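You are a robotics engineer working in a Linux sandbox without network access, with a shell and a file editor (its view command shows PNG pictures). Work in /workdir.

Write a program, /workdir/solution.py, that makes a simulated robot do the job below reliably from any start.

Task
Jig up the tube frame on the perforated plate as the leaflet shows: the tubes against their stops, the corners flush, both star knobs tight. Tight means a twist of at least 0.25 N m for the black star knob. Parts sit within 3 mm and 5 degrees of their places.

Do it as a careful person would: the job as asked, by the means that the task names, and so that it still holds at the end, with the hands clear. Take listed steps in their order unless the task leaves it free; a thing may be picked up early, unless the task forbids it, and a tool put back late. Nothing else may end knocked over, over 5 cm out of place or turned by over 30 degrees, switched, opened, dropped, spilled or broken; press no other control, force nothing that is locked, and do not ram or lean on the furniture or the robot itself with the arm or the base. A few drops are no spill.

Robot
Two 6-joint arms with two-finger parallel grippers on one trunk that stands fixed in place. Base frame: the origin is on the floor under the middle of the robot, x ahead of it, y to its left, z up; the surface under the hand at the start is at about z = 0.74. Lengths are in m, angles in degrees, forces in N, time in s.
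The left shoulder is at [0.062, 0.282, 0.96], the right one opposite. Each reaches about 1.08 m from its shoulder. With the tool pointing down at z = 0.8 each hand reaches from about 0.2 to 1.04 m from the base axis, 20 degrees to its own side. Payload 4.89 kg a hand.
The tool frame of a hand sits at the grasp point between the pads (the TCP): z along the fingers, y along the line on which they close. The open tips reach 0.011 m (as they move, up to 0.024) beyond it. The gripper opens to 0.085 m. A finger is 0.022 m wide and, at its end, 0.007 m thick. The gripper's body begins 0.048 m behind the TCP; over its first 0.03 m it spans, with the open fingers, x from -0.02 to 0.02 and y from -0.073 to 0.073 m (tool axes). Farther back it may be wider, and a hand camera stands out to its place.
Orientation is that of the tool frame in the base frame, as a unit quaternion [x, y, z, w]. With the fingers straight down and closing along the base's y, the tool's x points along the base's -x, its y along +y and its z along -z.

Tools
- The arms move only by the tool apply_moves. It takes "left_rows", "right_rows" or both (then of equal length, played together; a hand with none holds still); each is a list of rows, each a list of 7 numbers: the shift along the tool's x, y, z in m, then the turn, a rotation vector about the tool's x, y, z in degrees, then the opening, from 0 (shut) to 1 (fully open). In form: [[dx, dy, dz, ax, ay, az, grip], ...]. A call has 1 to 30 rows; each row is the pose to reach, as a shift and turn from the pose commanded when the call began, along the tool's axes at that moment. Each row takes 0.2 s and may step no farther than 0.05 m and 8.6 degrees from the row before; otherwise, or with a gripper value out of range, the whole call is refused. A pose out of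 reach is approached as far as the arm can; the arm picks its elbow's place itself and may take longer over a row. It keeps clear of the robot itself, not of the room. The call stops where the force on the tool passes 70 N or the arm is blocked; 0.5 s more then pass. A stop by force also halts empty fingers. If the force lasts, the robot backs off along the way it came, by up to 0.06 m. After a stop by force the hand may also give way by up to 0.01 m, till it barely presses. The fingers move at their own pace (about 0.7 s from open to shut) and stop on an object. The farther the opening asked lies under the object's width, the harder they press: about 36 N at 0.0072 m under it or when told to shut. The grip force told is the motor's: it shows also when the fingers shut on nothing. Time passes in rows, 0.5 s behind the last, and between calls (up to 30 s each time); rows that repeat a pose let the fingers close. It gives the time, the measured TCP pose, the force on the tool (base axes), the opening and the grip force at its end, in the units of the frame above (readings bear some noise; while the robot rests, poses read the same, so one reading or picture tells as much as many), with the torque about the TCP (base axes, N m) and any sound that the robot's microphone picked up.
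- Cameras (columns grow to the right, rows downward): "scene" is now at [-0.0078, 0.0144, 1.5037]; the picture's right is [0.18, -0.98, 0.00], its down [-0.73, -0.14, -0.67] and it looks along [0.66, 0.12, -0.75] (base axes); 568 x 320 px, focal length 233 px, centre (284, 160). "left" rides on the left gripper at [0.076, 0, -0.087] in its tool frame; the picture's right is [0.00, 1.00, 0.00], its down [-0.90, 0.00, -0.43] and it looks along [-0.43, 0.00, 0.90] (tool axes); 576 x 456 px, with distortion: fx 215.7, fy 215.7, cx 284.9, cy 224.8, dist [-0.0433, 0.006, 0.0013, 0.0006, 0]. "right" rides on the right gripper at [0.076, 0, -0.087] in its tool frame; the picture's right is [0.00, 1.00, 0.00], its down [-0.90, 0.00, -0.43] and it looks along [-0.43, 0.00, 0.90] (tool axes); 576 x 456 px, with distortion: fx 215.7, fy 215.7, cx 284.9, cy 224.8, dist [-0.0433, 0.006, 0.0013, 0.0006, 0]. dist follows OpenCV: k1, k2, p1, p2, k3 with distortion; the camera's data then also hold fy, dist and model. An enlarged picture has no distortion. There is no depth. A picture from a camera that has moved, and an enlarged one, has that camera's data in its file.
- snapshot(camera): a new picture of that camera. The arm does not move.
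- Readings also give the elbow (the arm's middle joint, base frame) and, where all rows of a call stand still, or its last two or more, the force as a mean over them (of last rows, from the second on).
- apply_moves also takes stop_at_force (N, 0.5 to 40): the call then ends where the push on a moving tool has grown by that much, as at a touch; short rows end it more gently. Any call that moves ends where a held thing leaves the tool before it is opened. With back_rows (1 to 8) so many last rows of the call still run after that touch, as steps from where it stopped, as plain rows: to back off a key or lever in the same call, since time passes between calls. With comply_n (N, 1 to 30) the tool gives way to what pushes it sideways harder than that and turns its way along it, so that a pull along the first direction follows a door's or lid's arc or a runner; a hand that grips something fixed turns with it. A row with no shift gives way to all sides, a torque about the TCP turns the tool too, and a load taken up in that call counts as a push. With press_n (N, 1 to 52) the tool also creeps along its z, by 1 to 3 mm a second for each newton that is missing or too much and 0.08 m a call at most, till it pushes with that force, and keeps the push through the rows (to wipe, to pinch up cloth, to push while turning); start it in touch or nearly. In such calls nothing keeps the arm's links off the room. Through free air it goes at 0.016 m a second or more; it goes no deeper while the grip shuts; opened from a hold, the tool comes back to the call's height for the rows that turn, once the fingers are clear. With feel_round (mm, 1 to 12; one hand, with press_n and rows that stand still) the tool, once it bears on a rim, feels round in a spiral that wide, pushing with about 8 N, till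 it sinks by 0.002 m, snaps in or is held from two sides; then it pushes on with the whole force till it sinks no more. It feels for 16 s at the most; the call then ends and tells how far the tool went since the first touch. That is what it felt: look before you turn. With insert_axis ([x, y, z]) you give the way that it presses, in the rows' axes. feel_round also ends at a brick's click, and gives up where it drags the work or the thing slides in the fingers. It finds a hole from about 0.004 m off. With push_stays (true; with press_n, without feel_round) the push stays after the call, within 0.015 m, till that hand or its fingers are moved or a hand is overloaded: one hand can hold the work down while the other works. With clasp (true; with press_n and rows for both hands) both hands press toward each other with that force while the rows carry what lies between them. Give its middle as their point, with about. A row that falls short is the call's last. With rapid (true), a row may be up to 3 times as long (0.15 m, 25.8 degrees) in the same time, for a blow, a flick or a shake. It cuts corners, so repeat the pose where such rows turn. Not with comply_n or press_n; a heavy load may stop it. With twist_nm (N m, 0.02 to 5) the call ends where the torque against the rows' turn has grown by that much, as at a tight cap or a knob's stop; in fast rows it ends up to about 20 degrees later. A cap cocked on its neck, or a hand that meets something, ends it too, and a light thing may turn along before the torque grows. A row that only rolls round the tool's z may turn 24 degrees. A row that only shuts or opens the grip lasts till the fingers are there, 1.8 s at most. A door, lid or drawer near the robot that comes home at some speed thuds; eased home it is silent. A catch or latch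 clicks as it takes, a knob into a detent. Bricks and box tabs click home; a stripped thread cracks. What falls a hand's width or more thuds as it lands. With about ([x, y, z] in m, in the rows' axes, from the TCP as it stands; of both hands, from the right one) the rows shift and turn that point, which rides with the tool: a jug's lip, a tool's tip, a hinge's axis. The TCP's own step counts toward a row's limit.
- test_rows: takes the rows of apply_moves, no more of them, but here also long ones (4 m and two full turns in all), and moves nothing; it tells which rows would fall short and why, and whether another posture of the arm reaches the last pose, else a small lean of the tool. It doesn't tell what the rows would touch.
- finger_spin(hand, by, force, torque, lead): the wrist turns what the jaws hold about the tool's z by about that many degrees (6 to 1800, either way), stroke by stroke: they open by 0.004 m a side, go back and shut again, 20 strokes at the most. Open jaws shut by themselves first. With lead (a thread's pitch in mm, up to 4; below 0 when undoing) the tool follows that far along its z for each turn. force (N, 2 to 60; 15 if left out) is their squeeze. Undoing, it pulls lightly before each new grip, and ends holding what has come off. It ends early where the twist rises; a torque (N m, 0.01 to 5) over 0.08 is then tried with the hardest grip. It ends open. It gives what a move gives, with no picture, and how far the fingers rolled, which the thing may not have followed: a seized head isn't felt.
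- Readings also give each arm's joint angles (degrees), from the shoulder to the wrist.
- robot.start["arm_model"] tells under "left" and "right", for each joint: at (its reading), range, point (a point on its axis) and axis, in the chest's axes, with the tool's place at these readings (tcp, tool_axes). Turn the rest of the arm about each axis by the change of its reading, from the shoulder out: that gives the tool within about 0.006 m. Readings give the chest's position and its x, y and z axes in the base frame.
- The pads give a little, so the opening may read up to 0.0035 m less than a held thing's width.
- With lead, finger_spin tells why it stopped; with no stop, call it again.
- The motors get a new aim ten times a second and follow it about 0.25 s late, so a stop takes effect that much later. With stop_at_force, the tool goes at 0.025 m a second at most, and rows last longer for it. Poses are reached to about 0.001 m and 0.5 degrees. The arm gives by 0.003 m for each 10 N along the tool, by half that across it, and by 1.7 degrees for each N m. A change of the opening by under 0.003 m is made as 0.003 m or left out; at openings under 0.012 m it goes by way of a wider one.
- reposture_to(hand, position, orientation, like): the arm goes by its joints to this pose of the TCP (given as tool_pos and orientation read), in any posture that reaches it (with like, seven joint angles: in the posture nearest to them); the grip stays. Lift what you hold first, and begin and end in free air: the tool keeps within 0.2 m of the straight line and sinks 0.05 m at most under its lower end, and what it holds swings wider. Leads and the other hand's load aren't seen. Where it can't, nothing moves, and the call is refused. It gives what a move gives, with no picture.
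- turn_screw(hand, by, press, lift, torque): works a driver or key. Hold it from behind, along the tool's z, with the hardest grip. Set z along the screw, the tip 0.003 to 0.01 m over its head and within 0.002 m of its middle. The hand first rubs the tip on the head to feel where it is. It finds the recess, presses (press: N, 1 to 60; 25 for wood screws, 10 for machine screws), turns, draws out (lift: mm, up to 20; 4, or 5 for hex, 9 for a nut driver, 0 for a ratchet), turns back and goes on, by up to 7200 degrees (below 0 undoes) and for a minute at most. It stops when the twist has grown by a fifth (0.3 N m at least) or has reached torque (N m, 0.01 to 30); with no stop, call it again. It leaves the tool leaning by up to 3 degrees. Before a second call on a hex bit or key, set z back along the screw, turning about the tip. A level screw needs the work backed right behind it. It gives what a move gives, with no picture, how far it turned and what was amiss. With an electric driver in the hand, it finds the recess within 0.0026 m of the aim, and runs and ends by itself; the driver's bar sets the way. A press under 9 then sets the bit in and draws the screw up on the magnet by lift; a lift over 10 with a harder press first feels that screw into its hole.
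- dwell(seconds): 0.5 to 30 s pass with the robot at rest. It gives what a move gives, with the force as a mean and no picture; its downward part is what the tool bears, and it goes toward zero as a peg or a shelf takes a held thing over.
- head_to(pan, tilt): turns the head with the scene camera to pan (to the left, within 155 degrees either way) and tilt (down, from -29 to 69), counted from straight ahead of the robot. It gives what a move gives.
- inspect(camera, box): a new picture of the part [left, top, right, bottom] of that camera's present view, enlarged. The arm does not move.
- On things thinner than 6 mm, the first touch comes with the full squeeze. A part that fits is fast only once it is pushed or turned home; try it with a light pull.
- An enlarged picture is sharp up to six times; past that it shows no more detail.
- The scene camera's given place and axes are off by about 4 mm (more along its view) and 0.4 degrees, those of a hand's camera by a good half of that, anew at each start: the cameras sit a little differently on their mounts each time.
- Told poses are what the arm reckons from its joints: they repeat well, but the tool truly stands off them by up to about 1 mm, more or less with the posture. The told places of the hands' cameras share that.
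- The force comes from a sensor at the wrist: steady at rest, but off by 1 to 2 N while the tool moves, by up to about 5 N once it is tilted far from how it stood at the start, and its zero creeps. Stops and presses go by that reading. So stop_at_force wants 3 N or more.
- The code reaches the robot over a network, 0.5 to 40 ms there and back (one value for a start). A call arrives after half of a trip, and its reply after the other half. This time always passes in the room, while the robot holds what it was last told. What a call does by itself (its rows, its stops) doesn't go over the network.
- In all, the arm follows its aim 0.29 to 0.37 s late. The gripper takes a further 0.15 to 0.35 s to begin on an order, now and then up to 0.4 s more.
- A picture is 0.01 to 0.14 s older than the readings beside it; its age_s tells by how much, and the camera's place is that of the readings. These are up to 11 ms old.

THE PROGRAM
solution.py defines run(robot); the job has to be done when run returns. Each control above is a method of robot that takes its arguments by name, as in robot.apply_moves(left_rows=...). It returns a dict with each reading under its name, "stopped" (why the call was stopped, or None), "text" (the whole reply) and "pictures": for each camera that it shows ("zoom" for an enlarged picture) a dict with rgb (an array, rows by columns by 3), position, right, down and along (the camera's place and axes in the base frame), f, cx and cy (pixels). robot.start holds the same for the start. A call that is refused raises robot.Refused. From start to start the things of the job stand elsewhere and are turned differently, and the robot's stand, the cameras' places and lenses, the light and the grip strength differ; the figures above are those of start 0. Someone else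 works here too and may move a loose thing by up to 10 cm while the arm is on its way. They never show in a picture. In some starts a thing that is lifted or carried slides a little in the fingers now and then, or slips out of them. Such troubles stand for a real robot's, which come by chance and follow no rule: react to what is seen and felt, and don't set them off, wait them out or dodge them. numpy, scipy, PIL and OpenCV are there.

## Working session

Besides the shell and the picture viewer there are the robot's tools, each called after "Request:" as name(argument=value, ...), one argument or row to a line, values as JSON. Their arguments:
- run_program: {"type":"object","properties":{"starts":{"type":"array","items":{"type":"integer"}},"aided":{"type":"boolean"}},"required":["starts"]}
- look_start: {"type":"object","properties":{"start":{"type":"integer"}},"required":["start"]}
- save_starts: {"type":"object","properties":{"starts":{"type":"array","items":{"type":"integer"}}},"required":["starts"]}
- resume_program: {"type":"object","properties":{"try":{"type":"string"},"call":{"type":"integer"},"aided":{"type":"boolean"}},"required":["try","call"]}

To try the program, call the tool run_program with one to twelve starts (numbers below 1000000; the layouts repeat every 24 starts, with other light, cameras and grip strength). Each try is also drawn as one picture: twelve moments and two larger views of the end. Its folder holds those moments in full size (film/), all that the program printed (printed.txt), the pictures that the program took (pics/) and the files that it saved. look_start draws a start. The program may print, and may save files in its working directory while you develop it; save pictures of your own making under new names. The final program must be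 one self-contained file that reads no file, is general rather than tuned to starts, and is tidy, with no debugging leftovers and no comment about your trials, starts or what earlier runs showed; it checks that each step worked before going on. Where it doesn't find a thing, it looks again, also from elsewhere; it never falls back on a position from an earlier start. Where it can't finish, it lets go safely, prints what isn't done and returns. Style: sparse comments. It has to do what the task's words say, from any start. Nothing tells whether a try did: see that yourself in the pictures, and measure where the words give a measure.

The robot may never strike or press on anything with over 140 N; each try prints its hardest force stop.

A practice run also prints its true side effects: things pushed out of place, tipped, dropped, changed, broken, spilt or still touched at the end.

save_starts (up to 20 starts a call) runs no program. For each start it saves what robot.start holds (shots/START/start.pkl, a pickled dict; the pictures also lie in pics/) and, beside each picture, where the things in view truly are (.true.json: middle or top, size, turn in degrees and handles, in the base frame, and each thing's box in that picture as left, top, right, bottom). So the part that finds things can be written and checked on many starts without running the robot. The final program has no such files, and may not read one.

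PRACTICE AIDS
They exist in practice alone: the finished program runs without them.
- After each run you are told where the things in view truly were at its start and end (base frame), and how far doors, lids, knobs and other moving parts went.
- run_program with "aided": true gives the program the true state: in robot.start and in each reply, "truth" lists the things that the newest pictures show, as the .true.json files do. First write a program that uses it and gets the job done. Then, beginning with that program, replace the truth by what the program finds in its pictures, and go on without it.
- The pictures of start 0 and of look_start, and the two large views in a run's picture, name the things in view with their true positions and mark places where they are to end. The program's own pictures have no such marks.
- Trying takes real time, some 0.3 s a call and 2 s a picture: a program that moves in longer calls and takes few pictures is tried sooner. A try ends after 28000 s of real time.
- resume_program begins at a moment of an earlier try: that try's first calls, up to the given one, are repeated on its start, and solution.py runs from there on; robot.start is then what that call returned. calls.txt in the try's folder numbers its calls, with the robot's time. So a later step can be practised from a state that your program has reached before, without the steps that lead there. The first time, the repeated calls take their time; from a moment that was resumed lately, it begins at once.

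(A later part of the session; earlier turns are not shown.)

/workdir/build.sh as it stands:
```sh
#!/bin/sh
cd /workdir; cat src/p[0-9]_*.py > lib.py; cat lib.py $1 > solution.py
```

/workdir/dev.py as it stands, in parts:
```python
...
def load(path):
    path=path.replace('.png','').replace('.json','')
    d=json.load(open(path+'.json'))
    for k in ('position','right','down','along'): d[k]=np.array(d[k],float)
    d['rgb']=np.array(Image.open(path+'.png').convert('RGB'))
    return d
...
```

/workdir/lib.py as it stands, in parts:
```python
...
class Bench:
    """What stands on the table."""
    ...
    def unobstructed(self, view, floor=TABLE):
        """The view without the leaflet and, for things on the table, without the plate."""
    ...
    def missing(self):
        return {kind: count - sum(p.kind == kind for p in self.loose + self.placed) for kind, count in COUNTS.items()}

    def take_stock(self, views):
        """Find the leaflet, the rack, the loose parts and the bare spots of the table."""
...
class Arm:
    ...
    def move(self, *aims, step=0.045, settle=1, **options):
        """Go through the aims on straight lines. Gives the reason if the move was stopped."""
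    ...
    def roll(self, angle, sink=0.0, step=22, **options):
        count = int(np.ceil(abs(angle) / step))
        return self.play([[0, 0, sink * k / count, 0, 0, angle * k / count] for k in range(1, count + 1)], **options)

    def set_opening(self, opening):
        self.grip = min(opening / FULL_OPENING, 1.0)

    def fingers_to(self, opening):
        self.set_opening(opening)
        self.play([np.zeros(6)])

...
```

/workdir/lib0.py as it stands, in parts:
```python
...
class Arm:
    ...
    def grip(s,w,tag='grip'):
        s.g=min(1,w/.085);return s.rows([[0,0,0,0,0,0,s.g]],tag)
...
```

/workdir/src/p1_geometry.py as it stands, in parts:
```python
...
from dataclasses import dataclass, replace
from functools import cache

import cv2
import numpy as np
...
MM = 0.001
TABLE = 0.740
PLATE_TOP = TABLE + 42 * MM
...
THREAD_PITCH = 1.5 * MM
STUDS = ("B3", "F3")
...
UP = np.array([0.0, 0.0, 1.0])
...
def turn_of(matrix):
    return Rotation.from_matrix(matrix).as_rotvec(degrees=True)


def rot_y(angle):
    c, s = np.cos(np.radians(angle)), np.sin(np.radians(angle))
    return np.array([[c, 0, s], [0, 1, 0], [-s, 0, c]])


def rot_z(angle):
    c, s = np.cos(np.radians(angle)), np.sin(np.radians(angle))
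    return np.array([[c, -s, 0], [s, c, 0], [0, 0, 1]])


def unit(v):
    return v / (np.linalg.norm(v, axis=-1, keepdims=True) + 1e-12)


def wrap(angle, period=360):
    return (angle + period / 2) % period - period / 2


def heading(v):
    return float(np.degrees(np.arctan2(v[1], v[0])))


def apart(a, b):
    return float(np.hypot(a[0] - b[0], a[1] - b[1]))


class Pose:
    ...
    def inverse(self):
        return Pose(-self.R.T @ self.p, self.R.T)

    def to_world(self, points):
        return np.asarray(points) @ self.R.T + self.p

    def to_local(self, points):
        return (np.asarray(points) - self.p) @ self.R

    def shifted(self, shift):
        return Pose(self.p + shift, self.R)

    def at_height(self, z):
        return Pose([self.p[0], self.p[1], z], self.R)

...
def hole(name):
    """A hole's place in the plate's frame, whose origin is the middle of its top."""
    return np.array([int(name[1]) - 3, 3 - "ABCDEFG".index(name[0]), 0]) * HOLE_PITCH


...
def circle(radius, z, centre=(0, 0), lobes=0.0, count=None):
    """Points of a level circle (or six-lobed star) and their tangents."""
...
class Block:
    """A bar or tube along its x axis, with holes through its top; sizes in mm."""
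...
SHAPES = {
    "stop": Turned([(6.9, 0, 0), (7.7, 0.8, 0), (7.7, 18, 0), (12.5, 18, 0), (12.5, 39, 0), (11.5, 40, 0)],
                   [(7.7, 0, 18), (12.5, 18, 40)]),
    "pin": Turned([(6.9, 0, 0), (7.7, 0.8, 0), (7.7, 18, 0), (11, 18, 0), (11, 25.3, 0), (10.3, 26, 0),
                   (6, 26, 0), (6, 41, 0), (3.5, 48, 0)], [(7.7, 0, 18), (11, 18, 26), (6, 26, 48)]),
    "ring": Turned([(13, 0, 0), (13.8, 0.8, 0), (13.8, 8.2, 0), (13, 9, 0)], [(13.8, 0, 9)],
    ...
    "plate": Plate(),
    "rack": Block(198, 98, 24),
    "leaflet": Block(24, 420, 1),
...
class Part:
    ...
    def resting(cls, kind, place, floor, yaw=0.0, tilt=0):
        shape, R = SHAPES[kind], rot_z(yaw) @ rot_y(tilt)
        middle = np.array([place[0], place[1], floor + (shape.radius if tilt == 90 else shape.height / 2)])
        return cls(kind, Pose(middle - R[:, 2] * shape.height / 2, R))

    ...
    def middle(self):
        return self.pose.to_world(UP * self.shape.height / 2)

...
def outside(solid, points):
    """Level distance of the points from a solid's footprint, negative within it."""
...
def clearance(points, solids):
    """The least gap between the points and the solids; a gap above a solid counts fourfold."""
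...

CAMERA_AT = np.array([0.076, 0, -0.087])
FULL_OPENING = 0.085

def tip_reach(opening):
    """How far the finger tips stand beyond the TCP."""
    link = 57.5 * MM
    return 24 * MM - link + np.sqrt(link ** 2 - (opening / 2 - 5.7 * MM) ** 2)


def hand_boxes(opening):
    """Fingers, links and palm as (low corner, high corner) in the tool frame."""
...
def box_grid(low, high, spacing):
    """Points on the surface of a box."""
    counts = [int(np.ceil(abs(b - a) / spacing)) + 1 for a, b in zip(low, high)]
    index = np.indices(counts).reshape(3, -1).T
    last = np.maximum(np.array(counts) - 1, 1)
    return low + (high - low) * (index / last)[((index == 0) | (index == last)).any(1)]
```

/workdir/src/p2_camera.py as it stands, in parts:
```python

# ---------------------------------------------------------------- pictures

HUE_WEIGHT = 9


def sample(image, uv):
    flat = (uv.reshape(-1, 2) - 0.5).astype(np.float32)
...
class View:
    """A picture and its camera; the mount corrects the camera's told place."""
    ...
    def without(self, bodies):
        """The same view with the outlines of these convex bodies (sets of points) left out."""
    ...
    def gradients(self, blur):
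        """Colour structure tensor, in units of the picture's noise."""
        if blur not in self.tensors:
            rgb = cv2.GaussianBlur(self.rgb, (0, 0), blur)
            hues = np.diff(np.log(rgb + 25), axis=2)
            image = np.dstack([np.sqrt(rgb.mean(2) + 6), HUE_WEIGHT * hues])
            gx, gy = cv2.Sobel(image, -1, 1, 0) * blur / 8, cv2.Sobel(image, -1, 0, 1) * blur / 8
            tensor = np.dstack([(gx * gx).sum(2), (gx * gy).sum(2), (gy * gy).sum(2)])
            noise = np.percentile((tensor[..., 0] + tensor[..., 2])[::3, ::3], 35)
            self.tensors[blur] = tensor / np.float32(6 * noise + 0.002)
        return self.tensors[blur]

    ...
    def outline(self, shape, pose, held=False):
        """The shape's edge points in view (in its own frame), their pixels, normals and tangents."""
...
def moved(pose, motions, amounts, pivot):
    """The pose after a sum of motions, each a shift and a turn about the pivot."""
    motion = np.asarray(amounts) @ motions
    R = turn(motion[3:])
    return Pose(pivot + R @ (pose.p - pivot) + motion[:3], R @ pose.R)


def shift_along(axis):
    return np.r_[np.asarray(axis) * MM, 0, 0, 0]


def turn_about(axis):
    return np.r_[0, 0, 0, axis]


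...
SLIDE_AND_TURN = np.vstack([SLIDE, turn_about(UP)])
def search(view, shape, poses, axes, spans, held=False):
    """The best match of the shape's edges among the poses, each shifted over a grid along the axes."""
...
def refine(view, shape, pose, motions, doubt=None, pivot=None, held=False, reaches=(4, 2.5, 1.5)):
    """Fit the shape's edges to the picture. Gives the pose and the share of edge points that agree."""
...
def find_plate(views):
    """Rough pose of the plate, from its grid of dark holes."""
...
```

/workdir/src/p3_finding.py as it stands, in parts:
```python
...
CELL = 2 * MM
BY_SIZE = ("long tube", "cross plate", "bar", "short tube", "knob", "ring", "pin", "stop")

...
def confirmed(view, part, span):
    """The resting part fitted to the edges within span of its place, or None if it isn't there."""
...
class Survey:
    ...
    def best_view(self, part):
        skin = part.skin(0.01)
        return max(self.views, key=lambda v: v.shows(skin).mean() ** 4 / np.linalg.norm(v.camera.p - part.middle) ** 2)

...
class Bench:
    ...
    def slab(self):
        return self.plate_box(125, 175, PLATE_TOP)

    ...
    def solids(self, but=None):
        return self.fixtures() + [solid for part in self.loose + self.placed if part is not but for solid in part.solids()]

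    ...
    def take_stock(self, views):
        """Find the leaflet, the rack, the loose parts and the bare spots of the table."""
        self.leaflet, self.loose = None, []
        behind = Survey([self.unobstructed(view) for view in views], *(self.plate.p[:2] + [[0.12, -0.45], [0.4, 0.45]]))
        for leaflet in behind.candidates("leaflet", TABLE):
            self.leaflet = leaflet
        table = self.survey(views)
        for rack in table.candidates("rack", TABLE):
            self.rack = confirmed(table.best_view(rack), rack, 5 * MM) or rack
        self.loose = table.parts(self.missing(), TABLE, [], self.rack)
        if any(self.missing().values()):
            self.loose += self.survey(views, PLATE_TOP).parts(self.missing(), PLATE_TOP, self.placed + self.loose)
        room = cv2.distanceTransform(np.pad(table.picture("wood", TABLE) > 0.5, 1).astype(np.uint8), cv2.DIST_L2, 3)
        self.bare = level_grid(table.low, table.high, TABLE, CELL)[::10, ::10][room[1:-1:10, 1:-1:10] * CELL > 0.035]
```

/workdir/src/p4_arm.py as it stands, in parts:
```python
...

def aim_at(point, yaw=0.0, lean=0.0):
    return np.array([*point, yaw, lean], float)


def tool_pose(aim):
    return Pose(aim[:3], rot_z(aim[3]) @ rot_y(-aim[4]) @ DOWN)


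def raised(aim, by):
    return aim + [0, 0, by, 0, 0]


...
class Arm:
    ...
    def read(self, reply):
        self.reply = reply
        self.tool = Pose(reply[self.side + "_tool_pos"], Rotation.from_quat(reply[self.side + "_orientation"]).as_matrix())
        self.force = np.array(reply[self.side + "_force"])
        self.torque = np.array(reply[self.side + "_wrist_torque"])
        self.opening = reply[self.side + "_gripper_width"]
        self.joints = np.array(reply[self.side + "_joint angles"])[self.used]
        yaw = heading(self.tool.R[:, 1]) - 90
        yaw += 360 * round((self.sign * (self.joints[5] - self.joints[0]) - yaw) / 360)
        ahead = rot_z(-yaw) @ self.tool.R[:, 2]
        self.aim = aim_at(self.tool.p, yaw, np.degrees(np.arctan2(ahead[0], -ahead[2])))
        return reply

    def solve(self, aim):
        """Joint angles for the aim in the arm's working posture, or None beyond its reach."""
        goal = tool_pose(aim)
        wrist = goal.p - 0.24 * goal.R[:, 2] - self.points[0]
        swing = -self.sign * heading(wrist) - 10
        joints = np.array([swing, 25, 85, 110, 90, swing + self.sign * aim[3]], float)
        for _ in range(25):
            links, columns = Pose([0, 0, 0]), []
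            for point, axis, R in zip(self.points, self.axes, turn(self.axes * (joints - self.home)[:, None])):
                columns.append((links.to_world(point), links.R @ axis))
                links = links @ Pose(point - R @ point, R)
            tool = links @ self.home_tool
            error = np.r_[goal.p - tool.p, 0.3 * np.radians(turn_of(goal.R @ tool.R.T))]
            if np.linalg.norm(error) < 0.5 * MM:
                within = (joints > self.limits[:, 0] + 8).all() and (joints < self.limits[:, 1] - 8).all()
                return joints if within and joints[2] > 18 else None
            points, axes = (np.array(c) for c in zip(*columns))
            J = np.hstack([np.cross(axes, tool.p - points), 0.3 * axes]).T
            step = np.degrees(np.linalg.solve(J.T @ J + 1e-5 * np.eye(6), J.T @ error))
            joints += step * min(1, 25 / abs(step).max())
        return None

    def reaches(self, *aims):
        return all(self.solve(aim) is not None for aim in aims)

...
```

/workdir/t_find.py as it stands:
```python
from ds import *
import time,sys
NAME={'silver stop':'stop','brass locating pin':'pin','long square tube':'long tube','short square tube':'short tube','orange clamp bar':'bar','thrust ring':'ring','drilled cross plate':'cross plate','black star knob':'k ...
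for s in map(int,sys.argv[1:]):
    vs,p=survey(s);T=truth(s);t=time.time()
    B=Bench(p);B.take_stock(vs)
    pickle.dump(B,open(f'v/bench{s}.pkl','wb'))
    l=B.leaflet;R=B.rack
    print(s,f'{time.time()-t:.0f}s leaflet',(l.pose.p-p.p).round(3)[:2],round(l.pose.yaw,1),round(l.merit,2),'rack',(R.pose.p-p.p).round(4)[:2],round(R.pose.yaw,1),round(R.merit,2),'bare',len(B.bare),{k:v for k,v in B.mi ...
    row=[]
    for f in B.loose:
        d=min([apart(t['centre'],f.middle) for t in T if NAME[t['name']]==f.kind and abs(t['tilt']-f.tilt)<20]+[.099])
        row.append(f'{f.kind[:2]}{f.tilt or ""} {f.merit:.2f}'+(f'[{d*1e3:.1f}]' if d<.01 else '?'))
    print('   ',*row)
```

```bash
cd /workdir && python - <<'E'
p='src/p2_camera.py';s=open(p).read()
s=s.replace('HUE_WEIGHT = 9\n\n\n','').replace('HUE_WEIGHT * hues','3 * hues')
open(p,'w').write(s)
p='src/p3_finding.py';s=open(p).read()
s=s.replace('''            self.rack = confirmed(table.best_view(rack), rack, 5 * MM) or rack''','''            self.rack = confirmed(table.best_view(rack), rack, 5 * MM) or rack''')
open(p,'w').write(s)
p='src/p1_geometry.py';s=open(p).read()
s=s.replace('"rack": Block(198, 98, 24)','"rack": Block(200, 100, 24)')
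s=s.replace('''CAMERA_AT = np.array([0.076, 0, -0.087])
''','')
s+='''

@cache
def hand_points(opening):
    """Points on the hand, its camera and the wrist, in the tool frame."""
    boxes = hand_boxes(opening)
    points = [box_grid(*box, (3.8 if k < 4 else 7) * MM) for k, box in enumerate(boxes)]
    points.append(box_grid(np.array([0.02, -0.024, -0.125]), np.array([0.108, 0.024, -0.076]), 9 * MM))
    points += [circle(0.04 if z > -0.17 else 0.065, z, count=24)[0] for z in np.arange(-0.085, -0.3, -0.02)]
    return np.concatenate(points)
'''
open(p,'w').write(s)
p='src/p4_arm.py';s=open(p).read()
s=s.replace('''def raised(aim, by):''','''def aim_of(tool, near_yaw):
    yaw = near_yaw + wrap(heading(tool.R[:, 1]) - 90 - near_yaw)
    ahead = rot_z(-yaw) @ tool.R[:, 2]
    return aim_at(tool.p, yaw, np.degrees(np.arctan2(ahead[0], -ahead[2])))


def raised(aim, by):''')
a=s.index("        yaw = heading(self.tool.R[:, 1]) - 90");b=s.index("        return reply\n")
s=s[:a]+"        self.aim = aim_of(self.tool, self.sign * (self.joints[5] - self.joints[0]))\n"+s[b:]
s=s.replace('''    def solve(self, aim):
''','''    def easy_yaw(self, point):
        """The yaw at which the last joint is in the middle of its range."""
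        return heading(point - self.points[0]) + self.sign * 10

    def solve(self, aim):
''')
s=s.replace('''        wrist = goal.p - 0.24 * goal.R[:, 2] - self.points[0]
        swing = -self.sign * heading(wrist) - 10
''','''        wrist = goal.p - 0.24 * goal.R[:, 2]
        if wrist[0] < 0.36 or apart(wrist, self.points[0]) > 0.94:
            return None
        swing = -self.sign * self.easy_yaw(wrist)
''')
open(p,'w').write(s)
E
cat > src/p5_planner.py <<'E'


# ---------------------------------------------------------------- planning

# Width across the grip, its height on the upright part, and the lowest place for the finger tips (mm).
GRIPS = {"stop": (25, 31, 23), "pin": (12, 34, 27.5), "ring": (28, 5.5, 1.5), "knob": (44, 20, 13.5),
         "long tube": (25, 15, 7), "short tube": (25, 15, 7), "cross plate": (40, 6, 1.8), "bar": (40, 7, 2.5)}
PAD = 11 * MM
PUSH_OPENING = 14 * MM
EASY = 6.0


@dataclass(eq=False)
class Grasp:
    held: Pose
    width: float
    opening: float
    cost: float

    @property
    def hand(self):
        return np.concatenate([hand_points(self.opening), hand_points(self.width)[::3]])


@dataclass
class Transfer:
    arm: Arm
    grasp: Grasp
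    part: Part
    pick: np.ndarray
    goal: Part
    place: np.ndarray
    cost: float


@dataclass
class Push:
    arm: Arm
    part: Part
    start: np.ndarray
    end: np.ndarray
    goal: Part


@cache
def grasps(kind, tilt):
    """Ways to hold a resting part, the best first."""
    part = Part.resting(kind, (0, 0), 0, tilt=tilt)
    width, height, lowest = np.array(GRIPS[kind]) * MM
    leans, yaws, offsets = (0, 12, -12) + ((24,) if kind != "ring" else (20,)), (0,), (0, -5, 5)
    if isinstance(part.shape, Block):
        offsets = [x for x in range(-48, 49, 8) if abs(x) < part.shape.length / MM / 2 - 12]
    if tilt:
        radius, _, z0, z1 = max(part.shape.solids)
        width, height, lowest = 2 * radius, (z0 + z1) / 2, 2 * MM
        leans, yaws, offsets = (0, 20, -20, 40, -40, 45, -45, -50), (0, 180) if tilt == 90 else (0,), (0,)
    anchor, found = part.pose.to_world(height * UP), []
    for lean, yaw, offset, spare in product(leans, yaws, offsets, (10 * MM, 5 * MM)):
        R = tool_pose(aim_at(anchor, yaw, lean)).R
        depth = min((anchor[2] - lowest - PAD * abs(R[2, 0])) / -R[2, 2], 9 * MM)
        tool = Pose(anchor + [offset * MM, 0, 0] + (depth - tip_reach(width)) * R[:, 2], R)
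        cost = 0 if tilt else abs(lean) / 10
        cost += (offset / 30) ** 2 if isinstance(part.shape, Block) else abs(offset) / 5
        found.append(Grasp(tool.inverse() @ part.pose, width, width + spare, cost + 1.5 * (spare < 8 * MM)))
    return sorted(found, key=lambda grasp: grasp.cost)


def clear_height(aims, body, solids, margin):
    """The lowest height at which the body (points in the tool frame) clears the solids at all the aims."""
    height = 0.0
    for aim in aims:
        points = tool_pose(at_height(aim, 0)).to_world(body)
        height = max(height, TABLE + margin - points[:, 2].min())
        for solid in solids:
            low = points[points[:, 2] + height < solid[3] + margin]
            low = low[outside(solid, low) < margin]
            if len(low):
                height = solid[3] + margin - low[:, 2].min()
    return height


class Planner:
    """Finds the next thing to do with one loose part."""

    def __init__(self, bench, arms, part):
        self.bench, self.arms, self.part = bench, arms, part
        self.solids = bench.solids(but=part)
        self.aim = cache(self.aim)

    def aim(self, arm, grasp, part):
        """The cost and aim of the best way to hold the part, where it is, with this grasp."""
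        pose, spins = part.pose, (0, 180)
        if isinstance(part.shape, Turned) and part.tilt != 90:
            pose, spins = Pose(pose.p, self.bench.plate.R @ rot_y(part.tilt)), np.arange(0, 360, 7.5)
        easy, options = arm.easy_yaw(pose.p), []
        for spin in spins:
            aim = aim_of(pose @ Pose([0, 0, 0], rot_z(spin)) @ grasp.held.inverse(), easy)
            if -51 < aim[4] < 46:
                stretch = max(apart(aim, arm.points[0]) - 0.8, 0)
                options.append((((aim[3] - easy) / 130) ** 2 + 4 * stretch, aim))
        best, hand = (np.inf, None), grasp.hand
        for cost, aim in sorted(options, key=lambda option: option[0]):
            if cost < best[0] and arm.near(aim):
                points = tool_pose(aim).to_world(hand)
                gap = min(clearance(points, self.solids), 6 * (points[:, 2].min() - TABLE)) / MM
                cost += max(7 - gap, 0) ** 2 / 8
                if gap > 0.5 and cost < best[0] and arm.reaches(aim, raised(aim, 0.1)):
                    best = (cost, aim)
        return best

    def transfer(self, part, goal):
        best = None
        for grasp, (rank, arm) in product(grasps(part.kind, part.tilt), enumerate(self.arms)):
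            cost, limit = grasp.cost + 0.4 * rank, best.cost if best else np.inf
            if cost < limit:
                pick_cost, pick = self.aim(arm, grasp, part)
                if cost + pick_cost < limit:
                    place_cost, place = self.aim(arm, grasp, goal)
                    if cost + pick_cost + place_cost < limit:
                        best = Transfer(arm, grasp, part, pick, goal, place, cost + pick_cost + place_cost)
        return best

    def rests(self, part, tilt, most):
        """Ways to put the part down on roomy spots of the table, the nearest spots first."""
        spots = self.bench.bare
        room = np.min([outside(solid, spots) for solid in self.solids], 0)
        effort = np.linalg.norm(spots - part.middle, axis=1) + 2 * np.maximum(spots[:, 0] - 0.75, 0)
        effort = np.where(room > part.shape.radius + 0.025, effort - 2 * np.minimum(room, 0.1), np.inf)
        yaws = range(0, 360, 45) if tilt == 90 else (0, 90) if isinstance(part.shape, Block) else (0,)
        for _ in range(most):
            if np.isfinite(effort).any():
                spot = spots[effort.argmin()]
                effort[np.linalg.norm(spots - spot, axis=1) < 0.09] = np.inf
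                yield from (Part.resting(part.kind, spot, TABLE, yaw, tilt) for yaw in yaws)

    def advance(self, part, goal):
        """Take an upright part to its goal, and turn any other a quarter turn toward upright."""
        if part.tilt == 0:
            return self.transfer(part, goal)
        return cheapest(self.transfer(part, rest) for rest in self.rests(part, part.tilt - 90, 5))

    def relay(self, goal):
        """Move the part to a spot from which it can advance."""
        for rest in self.rests(self.part, self.part.tilt, 25):
            first = self.transfer(self.part, rest)
            then = first and self.advance(rest, goal)
            if then and then.cost < 2 * EASY:
                return first
        return None

    def push(self, goal):
        """Slide a bar or tube along its length to where the fingers have room beside it."""
        part, shape = self.part, self.part.shape
        table = cv2.convexHull(self.bench.bare[:, :2].astype(np.float32))
        others = [solid for solid in self.solids if solid[1:] != self.bench.slab[1:]]
        for distance, sign in product(np.arange(0.03, 0.2, 0.03), (-1, 1)):
            way = sign * part.pose.R[:, 0]
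            rest = replace(part, pose=part.pose.shifted(way * distance))
            skin = np.concatenate([part.skin() + way * d for d in np.arange(0.01, distance + 0.02, 0.02)])
            if cv2.pointPolygonTest(table, tuple(rest.middle[:2]), True) < 0.02 or clearance(skin, others) < 0:
                continue
            then = self.advance(rest, goal)
            if not then or then.cost > 2 * EASY:
                continue
            touch = part.middle - way * (shape.length / 2 + PAD) + UP * (tip_reach(PUSH_OPENING) - 3 * MM)
            for arm in self.arms:
                easy = arm.easy_yaw(touch)
                path = [aim_at(touch + way * d, easy + wrap(part.pose.yaw - easy, 180))
                        for d in np.linspace(-8 * MM, distance, 12)]
                hand = np.concatenate([tool_pose(aim).to_world(hand_points(PUSH_OPENING)) for aim in path])
                if clearance(hand, self.solids) > 0.5 * MM and arm.reaches(path[0], path[-1], raised(path[0], 0.1)):
                    return Push(arm, part, path[0], path[-1], rest)
        return None


def cheapest(transfers, enough=2.0):
    best = None
    for transfer in filter(None, transfers):
        if best is None or transfer.cost < best.cost:
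            best = transfer
        if best.cost < enough:
            break
    return best


def next_action(bench, arms, goal):
    """The next transfer or push that brings some loose part nearer to the goal, or None."""
    parts = sorted((p for p in bench.loose if p.kind == goal.kind), key=lambda p: (p.tilt, apart(p.middle, goal.middle)))
    planners = [Planner(bench, arms, part) for part in parts]
    best = cheapest(planner.advance(planner.part, goal) for planner in planners)
    if best:
        return best
    for planner in planners:
        action = planner.relay(goal) or isinstance(goal.shape, Block) and planner.push(goal)
        if action:
            return action
    return None
E
python - <<'E'
p='/workdir/src/p1_geometry.py';s=open(p).read()
s=s.replace("from functools import cache\n","from functools import cache\nfrom itertools import product\n")
open(p,'w').write(s)
p='/workdir/src/p4_arm.py';s=open(p).read()
s=s.replace('''    def solve(self, aim):
''','''    def near(self, aim):
        """A quick test: the wrist is neither too far from the shoulder nor too close to the trunk."""
        wrist = tool_pose(aim).to_world(WRIST)
        return wrist[0] > 0.36 and apart(wrist, self.points[0]) < 0.94

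    def solve(self, aim):
''')
s=s.replace('''        wrist = goal.p - 0.24 * goal.R[:, 2]
        if wrist[0] < 0.36 or apart(wrist, self.points[0]) > 0.94:
            return None
        swing = -self.sign * self.easy_yaw(wrist)
''','''        swing = -self.sign * self.easy_yaw(goal.to_world(WRIST))
''')
s=s.replace("all(self.solve(aim) is not None for","all(self.near(aim) and self.solve(aim) is not None for")
s=s.replace('''def aim_at(point''','''WRIST = np.array([0, 0, -0.24])


def aim_at(point''')
open(p,'w').write(s)
E
cat > src/p6_job.py <<'E'


# ---------------------------------------------------------------- the job

def steps():
    """The leaflet's steps: kind, place of the part's foot in the plate's frame, and yaw."""
    def at(name, z):
        return hole(name) + UP * z * MM
    return ([("stop", at(name, -18), 0) for name in ("B1", "F1", "A3", "G3", "B5", "F5")]
            + [("pin", at(name, -18), 0) for name in ("D2", "D4")]
            + [("long tube", np.array([x, 0, 0]) * MM, 90) for x in (75, -75)]
            + [("short tube", np.array([0, y, 0]) * MM, 0) for y in (125, -125)]
            + [("cross plate", at("D3", 8), 0)]
            + [(kind, at(name, z), 0) for kind, z in (("bar", 25), ("ring", 37), ("knob", 55)) for name in STUDS])
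E
sh build.sh; (python t_find.py 0 1 2 3 4 5 > v/o1 2>&1 & python t_find.py 6 7 8 9 10 11 > v/o2 2>&1; wait; cat v/o1 v/o2 | grep -v '^  '; grep -o 'st[0-9]\+ [0-9.]*.\{5\}' v/o1 v/o2)
cat > t_plan.py <<'E'
from ds import *
import time,sys
class R: pass
for s in map(int,sys.argv[1:]):
    r=R();r.start=pickle.load(open(f'shots/{s}/start.pkl','rb'))
    arms=[Arm(r,'left'),Arm(r,'right')]
    B=pickle.load(open(f'v/bench{s}.pkl','rb'));row=[];T=time.time()
    for kind,at,yaw in steps():
        goal=Part(kind,B.plate@Pose(at,rot_z(yaw)))
        for k in range(4):
            t=time.time();a=next_action(B,arms,goal);t=time.time()-t
            if a is None: row.append(f'{kind}:NONE({t:.0f}s)');break
            if arms[0] is not a.arm: arms.reverse()
            B.loose.remove(a.part)
            if isinstance(a,Push): row.append(f'PUSH {kind} {(a.end-a.start)[:2].round(2)}');B.loose.append(a.goal);continue
            if a.cost>3 or a.goal is not goal or t>4: row.append(f'{kind}{"" if a.goal is goal else " VIA"} {a.arm.side[0]} c{a.cost:.1f} g{a.grasp.cost:.1f} {a.pick[3:].round()}>{a.place[3:].round()} {t:.0f}s;')
            if a.goal is goal: B.placed.append(goal);break
            B.loose.append(a.goal)
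    print(s,f'{time.time()-T:.0f}s',*row)
E
(python t_plan.py 0 1 2 3 4 5 > v/o1 2>&1 & python t_plan.py 6 7 8 9 10 11 > v/o2 2>&1; wait; cat v/o1 v/o2)
```

```text
0 12s leaflet [ 0.242 -0.034] -15.0 0.43 rack [-0.048  0.252] -0.6 0.53 bare 649 {}
1 12s leaflet [ 0.228 -0.076] -10.5 0.47 rack [-0.0474  0.2562] 0.2 0.5 bare 642 {}
2 11s leaflet [ 0.224 -0.032] -4.5 0.44 rack [-0.0478  0.2519] 0.4 0.6 bare 653 {}
3 11s leaflet [ 0.21  -0.084] -6.0 0.45 rack [-0.0473  0.2568] -0.2 0.47 bare 586 {}
4 10s leaflet [ 0.204 -0.046] 6.0 0.42 rack [-0.047   0.2575] -0.6 0.51 bare 657 {}
5 10s leaflet [0.21  0.018] -1.5 0.45 rack [-0.0476  0.2524] 0.6 0.47 bare 590 {}
6 12s leaflet [ 0.24  -0.024] -3.0 0.46 rack [-0.0477  0.252 ] 0.5 0.6 bare 644 {}
7 11s leaflet [0.226 0.02 ] -6.0 0.44 rack [-0.0478  0.2565] 0.2 0.47 bare 626 {}
8 11s leaflet [ 0.204 -0.006] 0.0 0.47 rack [-0.0475  0.2568] -0.0 0.53 bare 629 {}
9 12s leaflet [ 0.232 -0.008] -1.5 0.43 rack [-0.0476  0.2523] 0.3 0.5 bare 612 {}
10 10s leaflet [ 0.246 -0.06 ] 7.5 0.44 rack [-0.0473  0.2573] -0.4 0.46 bare 633 {}
11 10s leaflet [ 0.226 -0.09 ] 0.0 0.44 rack [-0.0474  0.2565] -0.0 0.49 bare 672 {}
v/o1:st90 0.43[1.5]
v/o2:st90 0.42[1.5]
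v/o2:st90 0.30[0.4]
0 5s knob l c4.6 g1.5 [-0.  0.]>[-23.   0.] 2s;
1 19s stop r c0.8 g0.0 [38.  0.]>[38.  0.] 4s; stop l c2.0 g1.2 [-7. 12.]>[-15.  12.] 5s; stop r c6.1 g2.2 [90. 12.]>[ 8. 12.] 3s; pin l c3.6 g2.4 [-7. 24.]>[-22.  24.] 1s; pin r c4.6 g1.2 [ 0. 12.]>[15. 12.] 1s; bar l c6.0 g2.7 [ 2. 12.]>[ 0. 12.] 0s; knob l c3.3 g2.2 [ 0. 12.]>[-30.  12.] 0s;
2 2s long tube r c4.0 g3.3 [8. 0.]>[91.  0.] 0s; bar l c5.6 g4.1 [9. 0.]>[1. 0.] 0s;
3 3s stop l c3.0 g2.4 [-0. 24.]>[-30.  24.] 1s; knob l c3.4 g2.4 [-0. 24.]>[-30.  24.] 0s;
4 3s stop VIA l c1.4 g0.0 [ 2. -0.]>[180.   0.] 0s; stop VIA l c1.4 g0.0 [180.  40.]>[ 29. -50.] 0s; long tube l c7.0 g5.3 [-11. -12.]>[-91. -12.] 1s;
5 7s long tube l c5.6 g3.5 [ 0. 24.]>[-89.  24.] 1s; PUSH long tube [ 0.07 -0.  ] long tube r c8.8 g2.6 [-1.  0.]>[91.  0.] 1s; short tube l c3.2 g2.3 [-45.  12.]>[ 1. 12.] 1s;
6 7s stop l c3.2 g2.2 [90. 12.]>[-15.  12.] 1s; long tube l c7.7 g4.1 [8. 0.]>[-90.   0.] 1s;
7 2s long tube l c4.3 g3.8 [10. 12.]>[-90.  12.] 1s;
8 6s stop VIA l c0.1 g0.0 [27. 40.]>[  8. -50.] 0s; stop l c3.1 g2.4 [ 8. 24.]>[-22.  24.] 1s; long tube r c3.1 g1.8 [-1. 12.]>[90. 12.] 1s;
9 8s stop l c3.3 g0.0 [-90.   0.]>[-22.   0.] 1s; long tube r c5.2 g4.1 [9. 0.]>[90.  0.] 1s;
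10 5s stop VIA l c1.4 g0.0 [ 1. -0.]>[180.   0.] 0s; stop VIA l c0.0 g0.0 [ -0. -45.]>[22. 45.] 0s;
11 2s long tube r c6.9 g5.3 [ 8. 12.]>[90. 12.] 1s;
```

```bash
cd /workdir && sed -i 's/"rack": Block(200, 100, 24)/"rack": Block(195, 95, 24)/' src/p1_geometry.py && cat > src/p6_job.py <<'E'


# ---------------------------------------------------------------- the job

WIDE = [108, 0, 468, 285]
LOOKOUT = 1.05
THREAD = 9 * MM


def steps():
    """The leaflet's steps: kind, name of the place, and the part's pose in the plate's frame."""
    def at(kind, names, z):
        return [(kind, name, Pose(hole(name) + UP * z * MM)) for name in names]

    return (at("stop", ("B1", "F1", "A3", "G3", "B5", "F5"), -18) + at("pin", ("D2", "D4"), -18)
            + [("long tube", name, Pose([x * MM, 0, 0], rot_z(90))) for name, x in (("B5-F5", 75), ("B1-F1", -75))]
            + [("short tube", name, Pose([0, y * MM, 0])) for name, y in (("A3", 125), ("G3", -125))]
            + at("cross plate", ("D3",), 8) + at("bar", STUDS, 25) + at("ring", STUDS, 37) + at("knob", STUDS, 55))


class Surprise(Exception):
    """Things are not as they were last seen."""


class Unfinished(Exception):
    """The job can't go on."""


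def aligned(aim, held, goal):
    """The aim, near this one, that brings a held part (its pose in the tool frame) to the goal."""
    aim, tool = aim.copy(), tool_pose(aim)
    part = tool @ held
    aim[4] -= np.degrees(np.arcsin(np.cross(part.R[:, 2], goal.pose.R[:, 2]) @ tool.R[:, 1]))
    if isinstance(goal.shape, Block):
        aim[3] += wrap(goal.pose.yaw - part.yaw, 180)
    aim[:3] = goal.pose.p - tool_pose(aim).R @ held.p
    return aim


def shifted(aim, shift):
    return aim + np.r_[shift, 0, 0]


def around(part, margin):
    skin = part.skin(0.02)
    return np.concatenate([skin + shift for shift in circle(margin, 0, count=8)[0]])


def fit_held(view, load):
    """The held part's pose in the tool frame, as the picture shows it."""
    tool, shape = view.tool, load.shape
    pose, pivot = tool @ load.pose, tool.to_world(UP * 0.015)
    across = tool.R[:, 1]
    along = np.cross(across, UP)
    motions = np.array([shift_along(along), shift_along(across), turn_about(UP), shift_along(UP), turn_about(across)])
    doubt = [3, 1, 20 if load.kind == "knob" else 0.5, 3, 5]
    steady, agree = refine(view, shape, pose, motions[:3], doubt[:3], pivot, held=True, reaches=(5, 3, 2, 1.5))
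    poses = [moved(pose, motions[4:], [pitch], pivot) for pitch in (0, -2, 2, -5, 5, -9, 9, -14, 14, -20, 20)]
    _, slid = search(view, shape, poses, (along, UP), (10 * MM, 10 * MM), held=True)
    slid, slid_agree = refine(view, shape, slid, motions, doubt, pivot, held=True)
    return tool.inverse() @ (slid if slid_agree > agree + 0.15 else steady)


class Job:
    def __init__(self, robot):
        self.robot = robot
        self.arms = [Arm(robot, side) for side in ("right", "left")]
        self.bench = None
        self.grasp = self.load = None
        self.done = []

    @property
    def arm(self):
        return self.arms[0]

    # -------- moving

    def go(self, *aims, **options):
        stopped = self.arm.move(*aims, **options)
        if stopped:
            raise Surprise(stopped)

    def feel(self, aim, force=8):
        """Go gently straight above the aim and on to it. Gives the reason if the hand was stopped."""
        return self.arm.move(at_height(aim, self.arm.aim[2]), aim, step=4 * MM, stop_at_force=force)

    def travel(self, aim, above=0.0):
        """Rise, cross over as low as is clear, and come down to a clear height over the aim."""
        arm, margin = self.arm, 12 * MM
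        opening = self.grasp.width if self.load else max(arm.opening, arm.grip * FULL_OPENING)
        body = hand_points(round(min(opening, FULL_OPENING), 3))
        if self.load:
            body = np.concatenate([body, self.load.skin()])
        solids = self.bench.solids() if self.bench else []
        change = aim - arm.aim
        count = int(max(np.hypot(*change[:2]) / 0.015, np.hypot(*change[3:]) / 6)) + 2
        path = [arm.aim + share * change for share in np.linspace(0, 1, count)]
        end = max(clear_height([aim], body, solids, margin), aim[2] + above)
        sag = 0.1 * self.load.shape.radius if self.load and count > 2 else 0
        cross = max(clear_height(path, body, solids, margin) + sag, end)
        step = 0.035 if self.load else 0.047
        if cross > arm.aim[2] + 2 * MM:
            self.go(at_height(arm.aim, cross), step=step, settle=0)
        if cross > end + 2 * MM:
            self.go(at_height(aim, cross), step=step, settle=0)
        self.go(at_height(aim, end), step=step, settle=2)

    def park(self):
        self.arm.set_opening(FULL_OPENING)
        self.travel(aim_at([0.45, self.arm.sign * 0.55, LOOKOUT]))

    def use(self, arm):
        if arm is not self.arm:
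            self.park()
            self.arms.reverse()

    def look_from(self, offset, z, yaw=0):
        """A wide picture with the hand at this offset from the plate, or as near to there as it gets."""
        arm = self.arm
        aim = aim_at([*(self.bench.plate.p[:2] + np.array(offset) * [1, arm.sign]), z], arm.sign * yaw)
        for _ in range(20):
            if not arm.reaches(aim):
                aim[:2] -= 0.012 * unit(aim[:2] - arm.points[0][:2])
                aim[4] += 1.5
        arm.set_opening(FULL_OPENING)
        self.travel(aim)
        return arm.look(box=WIDE)

    # -------- looking

    def find_bench(self):
        pictures = self.robot.start["pictures"]
        views = [View(pictures["scene"])] + [View(pictures[arm.side], None, arm.tool, arm.opening) for arm in self.arms]
        plate = find_plate(views)
        self.use(self.arms[1])
        for pan, tilt in ((0, 45), (25, 50), (-25, 50), (0, 60)):
            if plate is None:
                self.park()
                self.robot.head_to(pan=pan, tilt=tilt)
                plate = find_plate([View(self.robot.snapshot(camera="scene")["pictures"]["scene"])])
        if plate is None:
            raise Unfinished("the plate is not in sight")
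        self.bench = Bench(plate)

    def calibrate(self):
        views = []
        for offset, z, yaw in (((-0.03, 0.06), 0.2, 0), ((-0.05, -0.01), 0.15, -65), ((-0.06, 0.06), 0.15, 55),
                               ((-0.08, 0), 0.25, -30), ((-0.05, 0.1), 0.25, 30)):
            views.append(self.look_from(offset, PLATE_TOP + z, yaw))
            found = calibrate(views, self.bench.plate) if len(views) >= 3 else None
            if found:
                self.arm.mount, self.bench.plate = found
                return
        raise Unfinished("the plate's holes can't be made out")

    def survey(self, nudge=0.0):
        """Look over the whole table with both hands."""
        views = []
        for arm in list(self.arms):
            self.use(arm)
            if arm.mount is None:
                self.calibrate()
            middle = (0, 0.02) if arm.side == "left" else (0.19, 0.02)
            for offset in (middle, (0, 0.24), (0.22, 0.26), (0.22, 0.48), (0, 0.48)):
                views.append(self.look_from(np.array(offset) + nudge, LOOKOUT))
        self.bench.take_stock(views)

    def plate_near(self, view, point):
        """The plate's pose by the holes in this view, true at the point; None if too few of them show."""
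        bodies = [part.skin(0.02) for part in self.bench.placed]
        if self.load:
            bodies.append(view.tool.to_world(self.load.skin(0.02)))
        view, shape = view.without(bodies), SHAPES["plate"]
        if len(view.outline(shape, self.bench.plate)[0]) < 50:
            return None
        _, pose = search(view, shape, [self.bench.plate], np.eye(3)[:2], (5 * MM, 5 * MM))
        pose, agree = refine(view, shape, pose, SLIDE_AND_TURN, (5, 5, 0.5), point)
        return pose if agree > 0.3 else None

    def as_seen(self, view, part):
        """Where the arm that took the view reckons a place on the plate to be."""
        plate = self.plate_near(view, part.pose.p)
        if plate is None:
            raise Surprise("the plate's holes don't show")
        return replace(part, pose=plate @ self.bench.plate.inverse() @ part.pose)

    def look_at(self, part):
        """Update a loose part from close by. Gives the shift from the bench's places to this arm's."""
        view = self.arm.look(around(part, 0.06))
        seen = confirmed(self.bench.unobstructed(view, part.skin()[:, 2].max() - 0.01), part, 6 * MM)
        if seen is None:
            raise Surprise(f"the {part.kind} is no longer there")
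        plate = self.plate_near(view, seen.middle) if outside(self.bench.slab, seen.middle) < 0.06 else None
        shift = plate.to_world(self.bench.plate.to_local(seen.middle)) - seen.middle if plate else np.zeros(3)
        part.pose = seen.pose.shifted(-shift)
        return shift

    # -------- handling

    def way_out(self, part):
        """The level shift that frees a part from under the plate's edge."""
        plate, slab = self.bench.plate, self.bench.slab
        local = plate.to_local(part.middle)[:2]
        beyond = abs(local) - slab[1:3]
        way = plate.R[:, beyond.argmax()] * np.sign(local[beyond.argmax()])
        for distance in np.arange(0, 0.03, MM) if beyond.max() > 0 else ():
            if outside(slab, part.skin() + way * distance).min() > 2.5 * MM:
                return way * distance
        return np.zeros(3)

    def holding(self):
        return -4 * MM < self.arm.opening - self.grasp.width < 2.5 * MM

    def take(self, plan):
        """Pick the part up. Gives the plan as it stands after a close look, or None if it no longer works."""
        arm, part = self.arm, plan.part
        arm.set_opening(plan.grasp.opening)
        self.travel(plan.pick, above=0.06)
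        shift = self.look_at(part)
        plan = Planner(self.bench, [arm], part).transfer(part, plan.goal)
        if plan is None:
            return None
        pick, self.grasp = shifted(plan.pick, shift), plan.grasp
        arm.set_opening(plan.grasp.opening)
        self.travel(pick)
        if self.feel(pick, 6) and arm.aim[2] > pick[2] + 2 * MM:
            raise Surprise(f"something is in the way of the {part.kind}")
        arm.fingers_to(0)
        if not self.holding():
            arm.fingers_to(max(plan.grasp.opening, arm.opening + 8 * MM))
            raise Surprise(f"the {part.kind} was missed")
        self.load = Part(part.kind, arm.tool.inverse() @ part.pose.shifted(shift))
        self.bench.loose.remove(part)
        way = self.way_out(part)
        if way.any():
            arm.move(raised(pick, MM), shifted(raised(pick, MM), way), step=4 * MM, stop_at_force=12)
        return plan

    def insert(self, aim, overshoot=4 * MM):
        """Lower the load to the aim, feeling round for the way in if it catches. Tells whether it got there."""
        arm = self.arm
        for last in (False, True):
            self.feel(raised(aim, -overshoot))
            if not self.holding():
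                raise Surprise(f"the {self.load.kind} slipped out")
            if arm.aim[2] < aim[2] + 2 * MM or last:
                return arm.aim[2] < aim[2] + 2 * MM
            down = arm.tool.R.T @ -UP
            arm.play(np.zeros((3, 6)), press_n=10, feel_round=4, insert_axis=[float(v) for v in down])
            aim = at_height(arm.aim, aim[2])

    def lay_tube(self, aim, goal):
        """Lower a tube a little short of its stops, bring it against them and set it down."""
        outward = unit((goal.pose.p - self.bench.plate.p) * [1, 1, 0])
        slack, height = (2.7 * MM, 12 * MM) if goal.kind == "long tube" else (1.8 * MM, 6 * MM)
        if not self.insert(shifted(raised(aim, height), -slack * outward), overshoot=0):
            return False
        self.arm.move(shifted(self.arm.aim, (slack + 2 * MM) * outward), step=MM, stop_at_force=5)
        return self.insert(at_height(self.arm.aim, aim[2]))

    def release(self):
        self.load = None
        self.arm.fingers_to(self.grasp.opening)

    def set_down(self, aim, rest):
        """Put the load on the table."""
        self.travel(aim)
        load = Part(rest.kind, fit_held(self.arm.look(box=WIDE), self.load))
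        aim = aligned(aim, load.pose, rest)
        self.feel(raised(aim, -10 * MM), 5)
        self.release()
        self.bench.loose.append(rest)

    def fit_in(self, aim, goal):
        """Put the load in its place in the jig."""
        for _ in range(3):
            self.travel(aim)
            if not self.holding():
                raise Surprise(f"the {goal.kind} slipped out")
            view = self.arm.look(box=WIDE)
            self.load.pose = fit_held(view, self.load)
            target = self.as_seen(view, goal)
            aim = aligned(aim, self.load.pose, target)
            self.go(at_height(aim, self.arm.aim[2]), settle=2)
            if self.lay_tube(aim, target) if "tube" in goal.kind else self.insert(aim):
                self.release()
                self.bench.placed.append(goal)
                return
        raise Surprise(f"the {goal.kind} won't go in")

    def push(self, plan):
        self.arm.set_opening(PUSH_OPENING)
        self.travel(plan.start, above=0.06)
        before = plan.part.middle
        shift = self.look_at(plan.part) + plan.part.middle - before
        if self.feel(shifted(plan.start, shift), 6):
            raise Surprise(f"something is in the way of the {plan.part.kind}")
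        self.arm.move(shifted(plan.end, shift), step=5 * MM, stop_at_force=15)
        self.go(shifted(self.arm.aim, -5 * MM * unit((plan.end - plan.start)[:3])))
        plan.part.pose = plan.goal.pose

    def check(self, goal):
        """Look at a part that was just let go; if it is off its place, it counts as loose again."""
        self.travel(self.arm.aim, above=0.05)
        view = self.arm.look(box=WIDE)
        target = self.as_seen(view, goal)
        seen = confirmed(view, target, 5 * MM)
        turned = abs(wrap(seen.pose.yaw - target.pose.yaw, 180)) if seen and isinstance(goal.shape, Block) else 0
        if seen and apart(seen.middle, target.middle) < 2.3 * MM and turned < 3:
            return True
        self.bench.placed.remove(goal)
        if seen is None:
            raise Surprise(f"the {goal.kind} is not in its place")
        self.bench.loose.append(replace(seen, pose=goal.pose @ target.pose.inverse() @ seen.pose))
        return False

    def empty_hand(self):
        """Put down whatever the hand still holds."""
        if self.load is None:
            return
        arm = self.arm
        arm.play(np.zeros((4, 6)))
        if self.holding():
            part = Part(self.load.kind, arm.tool @ self.load.pose)
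            planner = Planner(self.bench, [arm], part)
            for rest in planner.rests(part, part.tilt, 40):
                _, aim = planner.aim(arm, self.grasp, rest)
                if aim is not None:
                    return self.set_down(aim, rest)
            self.feel(at_height(arm.aim, TABLE), 5)
        self.release()

    def install(self, kind, pose):
        lost = 0
        for _ in range(14):
            try:
                if lost:
                    self.empty_hand()
                    self.survey(nudge=0.02 * (lost % 3 - 1))
                goal = Part(kind, self.bench.plate @ pose)
                plan = next_action(self.bench, self.arms, goal)
                if plan is None:
                    raise Surprise(f"no {kind} is within reach")
                self.use(plan.arm)
                if isinstance(plan, Push):
                    self.push(plan)
                elif plan := self.take(plan):
                    if plan.goal is not goal:
                        self.set_down(plan.place, plan.goal)
                    else:
                        self.fit_in(plan.place, goal)
                        if self.check(goal):
                            return goal
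                lost = 0
            except Surprise as surprise:
                print(f"{surprise}; looking again")
                lost += 1
                if lost > 4:
                    break
        raise Unfinished(f"a {kind} could not be put in place")

    def tighten(self, knob):
        """Screw the knob down in strokes, till it bears a slow twist from a fresh grip."""
        width, _, lowest = np.array(GRIPS["knob"]) * MM
        opening, top = width + 12 * MM, knob.pose.p + UP * (lowest + tip_reach(width))
        arms = [arm for arm in self.arms if arm.reaches(raised(aim_at(top, arm.easy_yaw(top)), 0.06))]
        if not arms:
            raise Unfinished("a knob is out of reach")
        self.use(arms[0])
        arm = self.arm
        start = aim_at(top, arm.easy_yaw(top) + 150)
        arm.set_opening(opening)
        self.travel(aim_at(top, arm.easy_yaw(top)), above=0.05)
        start[:2] = self.as_seen(arm.look(box=WIDE), knob).pose.p[:2]
        turned, snug = 0.0, 0
        for _ in range(18):
            arm.roll(arm.aim[3] - start[3] if not snug else -60)
            aim = raised(start, -min(turned / 360 * THREAD_PITCH, THREAD))
            aim[3] = arm.aim[3]
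            self.feel(aim)
            arm.fingers_to(0)
            if abs(arm.opening - width) > 4 * MM:
                arm.fingers_to(opening)
                raise Unfinished("a knob came off its stud")
            before = arm.aim[3]
            if snug:
                stopped = arm.roll(40, step=3, twist_nm=0.38)["stopped"]
            else:
                stopped = arm.roll(300, sink=THREAD_PITCH * 300 / 360, step=18, twist_nm=0.15)["stopped"]
            turned += before - arm.aim[3]
            snug = snug + 1 if stopped else 0
            arm.fingers_to(opening)
            if snug == 3:
                knob.pose = knob.pose.shifted(-THREAD * UP)
                return
        raise Unfinished("a knob would not get tight")

    def work(self):
        self.find_bench()
        self.survey()
        for kind, name, pose in steps():
            part = self.install(kind, pose)
            if kind == "knob":
                self.tighten(part)
            self.done.append((kind, name))

    def stand_clear(self):
        self.empty_hand()
        self.travel(self.arm.aim, above=0.05)
        self.park()


def run(robot):
    job = Job(robot)
    for stage in (job.work, job.stand_clear):
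        try:
            stage()
        except (Unfinished, Surprise, robot.Refused) as trouble:
            print(f"Stopped: {trouble}")
    left = [f"{kind} at {name}" for kind, name, _ in steps() if (kind, name) not in job.done]
    print("Not done: " + ", ".join(left) if left else "The frame is jigged up and both knobs are tight.")
E
cat > x_debug.py <<'E'


# ======== development logging only
import pickle as _pickle, time as _time
_run = run
def run(robot):
    log = open("log.txt", "w"); views = []
    def P(*a):
        print(*a, file=log, flush=True)
    np.set_printoptions(precision=4, suppress=True, linewidth=200)
    play, look = Arm.play, Arm.look
    def _play(self, rows, **o):
        r = play(self, rows, **o)
        P(f"  t{r['t']:.1f} {self.side[0]} n{len(rows)} {o or ''} aim {self.aim[:3]} {self.aim[3:].round(1)} w{self.opening*1e3:.1f} F{self.force.round(1)} T{self.torque.round(2)}", r["stopped"] or "", r.get("sound") or "")
        if "feel_round" in o or "twist_nm" in o: P("     ", [l for l in r["text"].splitlines() if not l.startswith(("left_", "right_", "chest", "head", "t:"))])
        return r
    def _look(self, *a, **k):
        v = look(self, *a, **k); v.n = len(views)
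        w = copy.copy(v); w.rgb = v.rgb.astype(np.uint8); w.free = v.free > 0; w.frame = None; w.tensors = {}; w.colours = {}
        views.append(dict(state={k: (x.p, x.R) if isinstance(x, Pose) else x for k, x in w.__dict__.items()}, side=self.side, t=self.reply["t"]))
        P(f"  look #{v.n}")
        return v
    Arm.play, Arm.look = _play, _look
    def show(x):
        if isinstance(x, Part): return f"<{x.kind} {x.middle} yaw{x.pose.yaw:.1f} t{x.tilt} m{x.merit:.2f}>"
        if isinstance(x, Pose): return f"<{x.p} {turn_of(x.R).round(1)}>"
        if isinstance(x, Transfer): return f"[{x.arm.side} {show(x.part)} pick{x.pick} place{x.place} open{x.grasp.opening:.3f} c{x.cost:.1f}]"
        if isinstance(x, View): return f"#{x.n}"
        return str(x) if isinstance(x, (str, float, int, bool, np.ndarray, np.bool_, type(None))) else type(x).__name__
    def note(kind, v, **k): views[v.n].setdefault("notes", []).append(dict(what=kind, **k))
    def wrap_(name):
        f = getattr(Job, name)
        def g(self, *a, **k):
            P(name, *map(show, a))
            try: r = f(self, *a, **k)
            except Exception as e:
                P(" !", name, repr(e)); raise
            if r is not None: P(" ->", name, show(r))
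            if name == "survey":
                P("   missing", self.bench.missing(), "plate", show(self.bench.plate)); [P("   ", show(p)) for p in self.bench.loose]
            if name == "as_seen": note("target", a[0], part=r.kind, pose=(r.pose.p, r.pose.R), goal=(a[1].pose.p, a[1].pose.R), plate=(self.bench.plate.p, self.bench.plate.R))
            return r
        setattr(Job, name, g)
    for n in "survey install take look_at as_seen insert set_down fit_in push check empty_hand tighten".split(): wrap_(n)
    G = globals(); fh, cf = G["fit_held"], G["confirmed"]
    def _fh(view, load):
        r = fh(view, load); d = r.p - load.pose.p
        P("   held", load.kind, "d", (d * 1e3).round(2), "turn", turn_of(r.R @ load.pose.R.T).round(1))
        note("held", view, part=load.kind, before=(load.pose.p, load.pose.R), pose=(r.p, r.R)); return r
    def _cf(view, part, span):
        r = cf(view, part, span)
        if view.camera.p[2] < 1.08:
            P("   confirmed", show(r), "d", None if r is None else ((r.middle - part.middle) * 1e3).round(2))
            note("confirm", view, part=part.kind, before=(part.pose.p, part.pose.R), pose=r and (r.pose.p, r.pose.R))
        return r
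    G["fit_held"], G["confirmed"] = _fh, _cf
    try: _run(robot)
    finally: _pickle.dump(views, open("views.pkl", "wb"))
E
sh build.sh x_debug.py; python -c "import solution"
```

```text
(no output)
```

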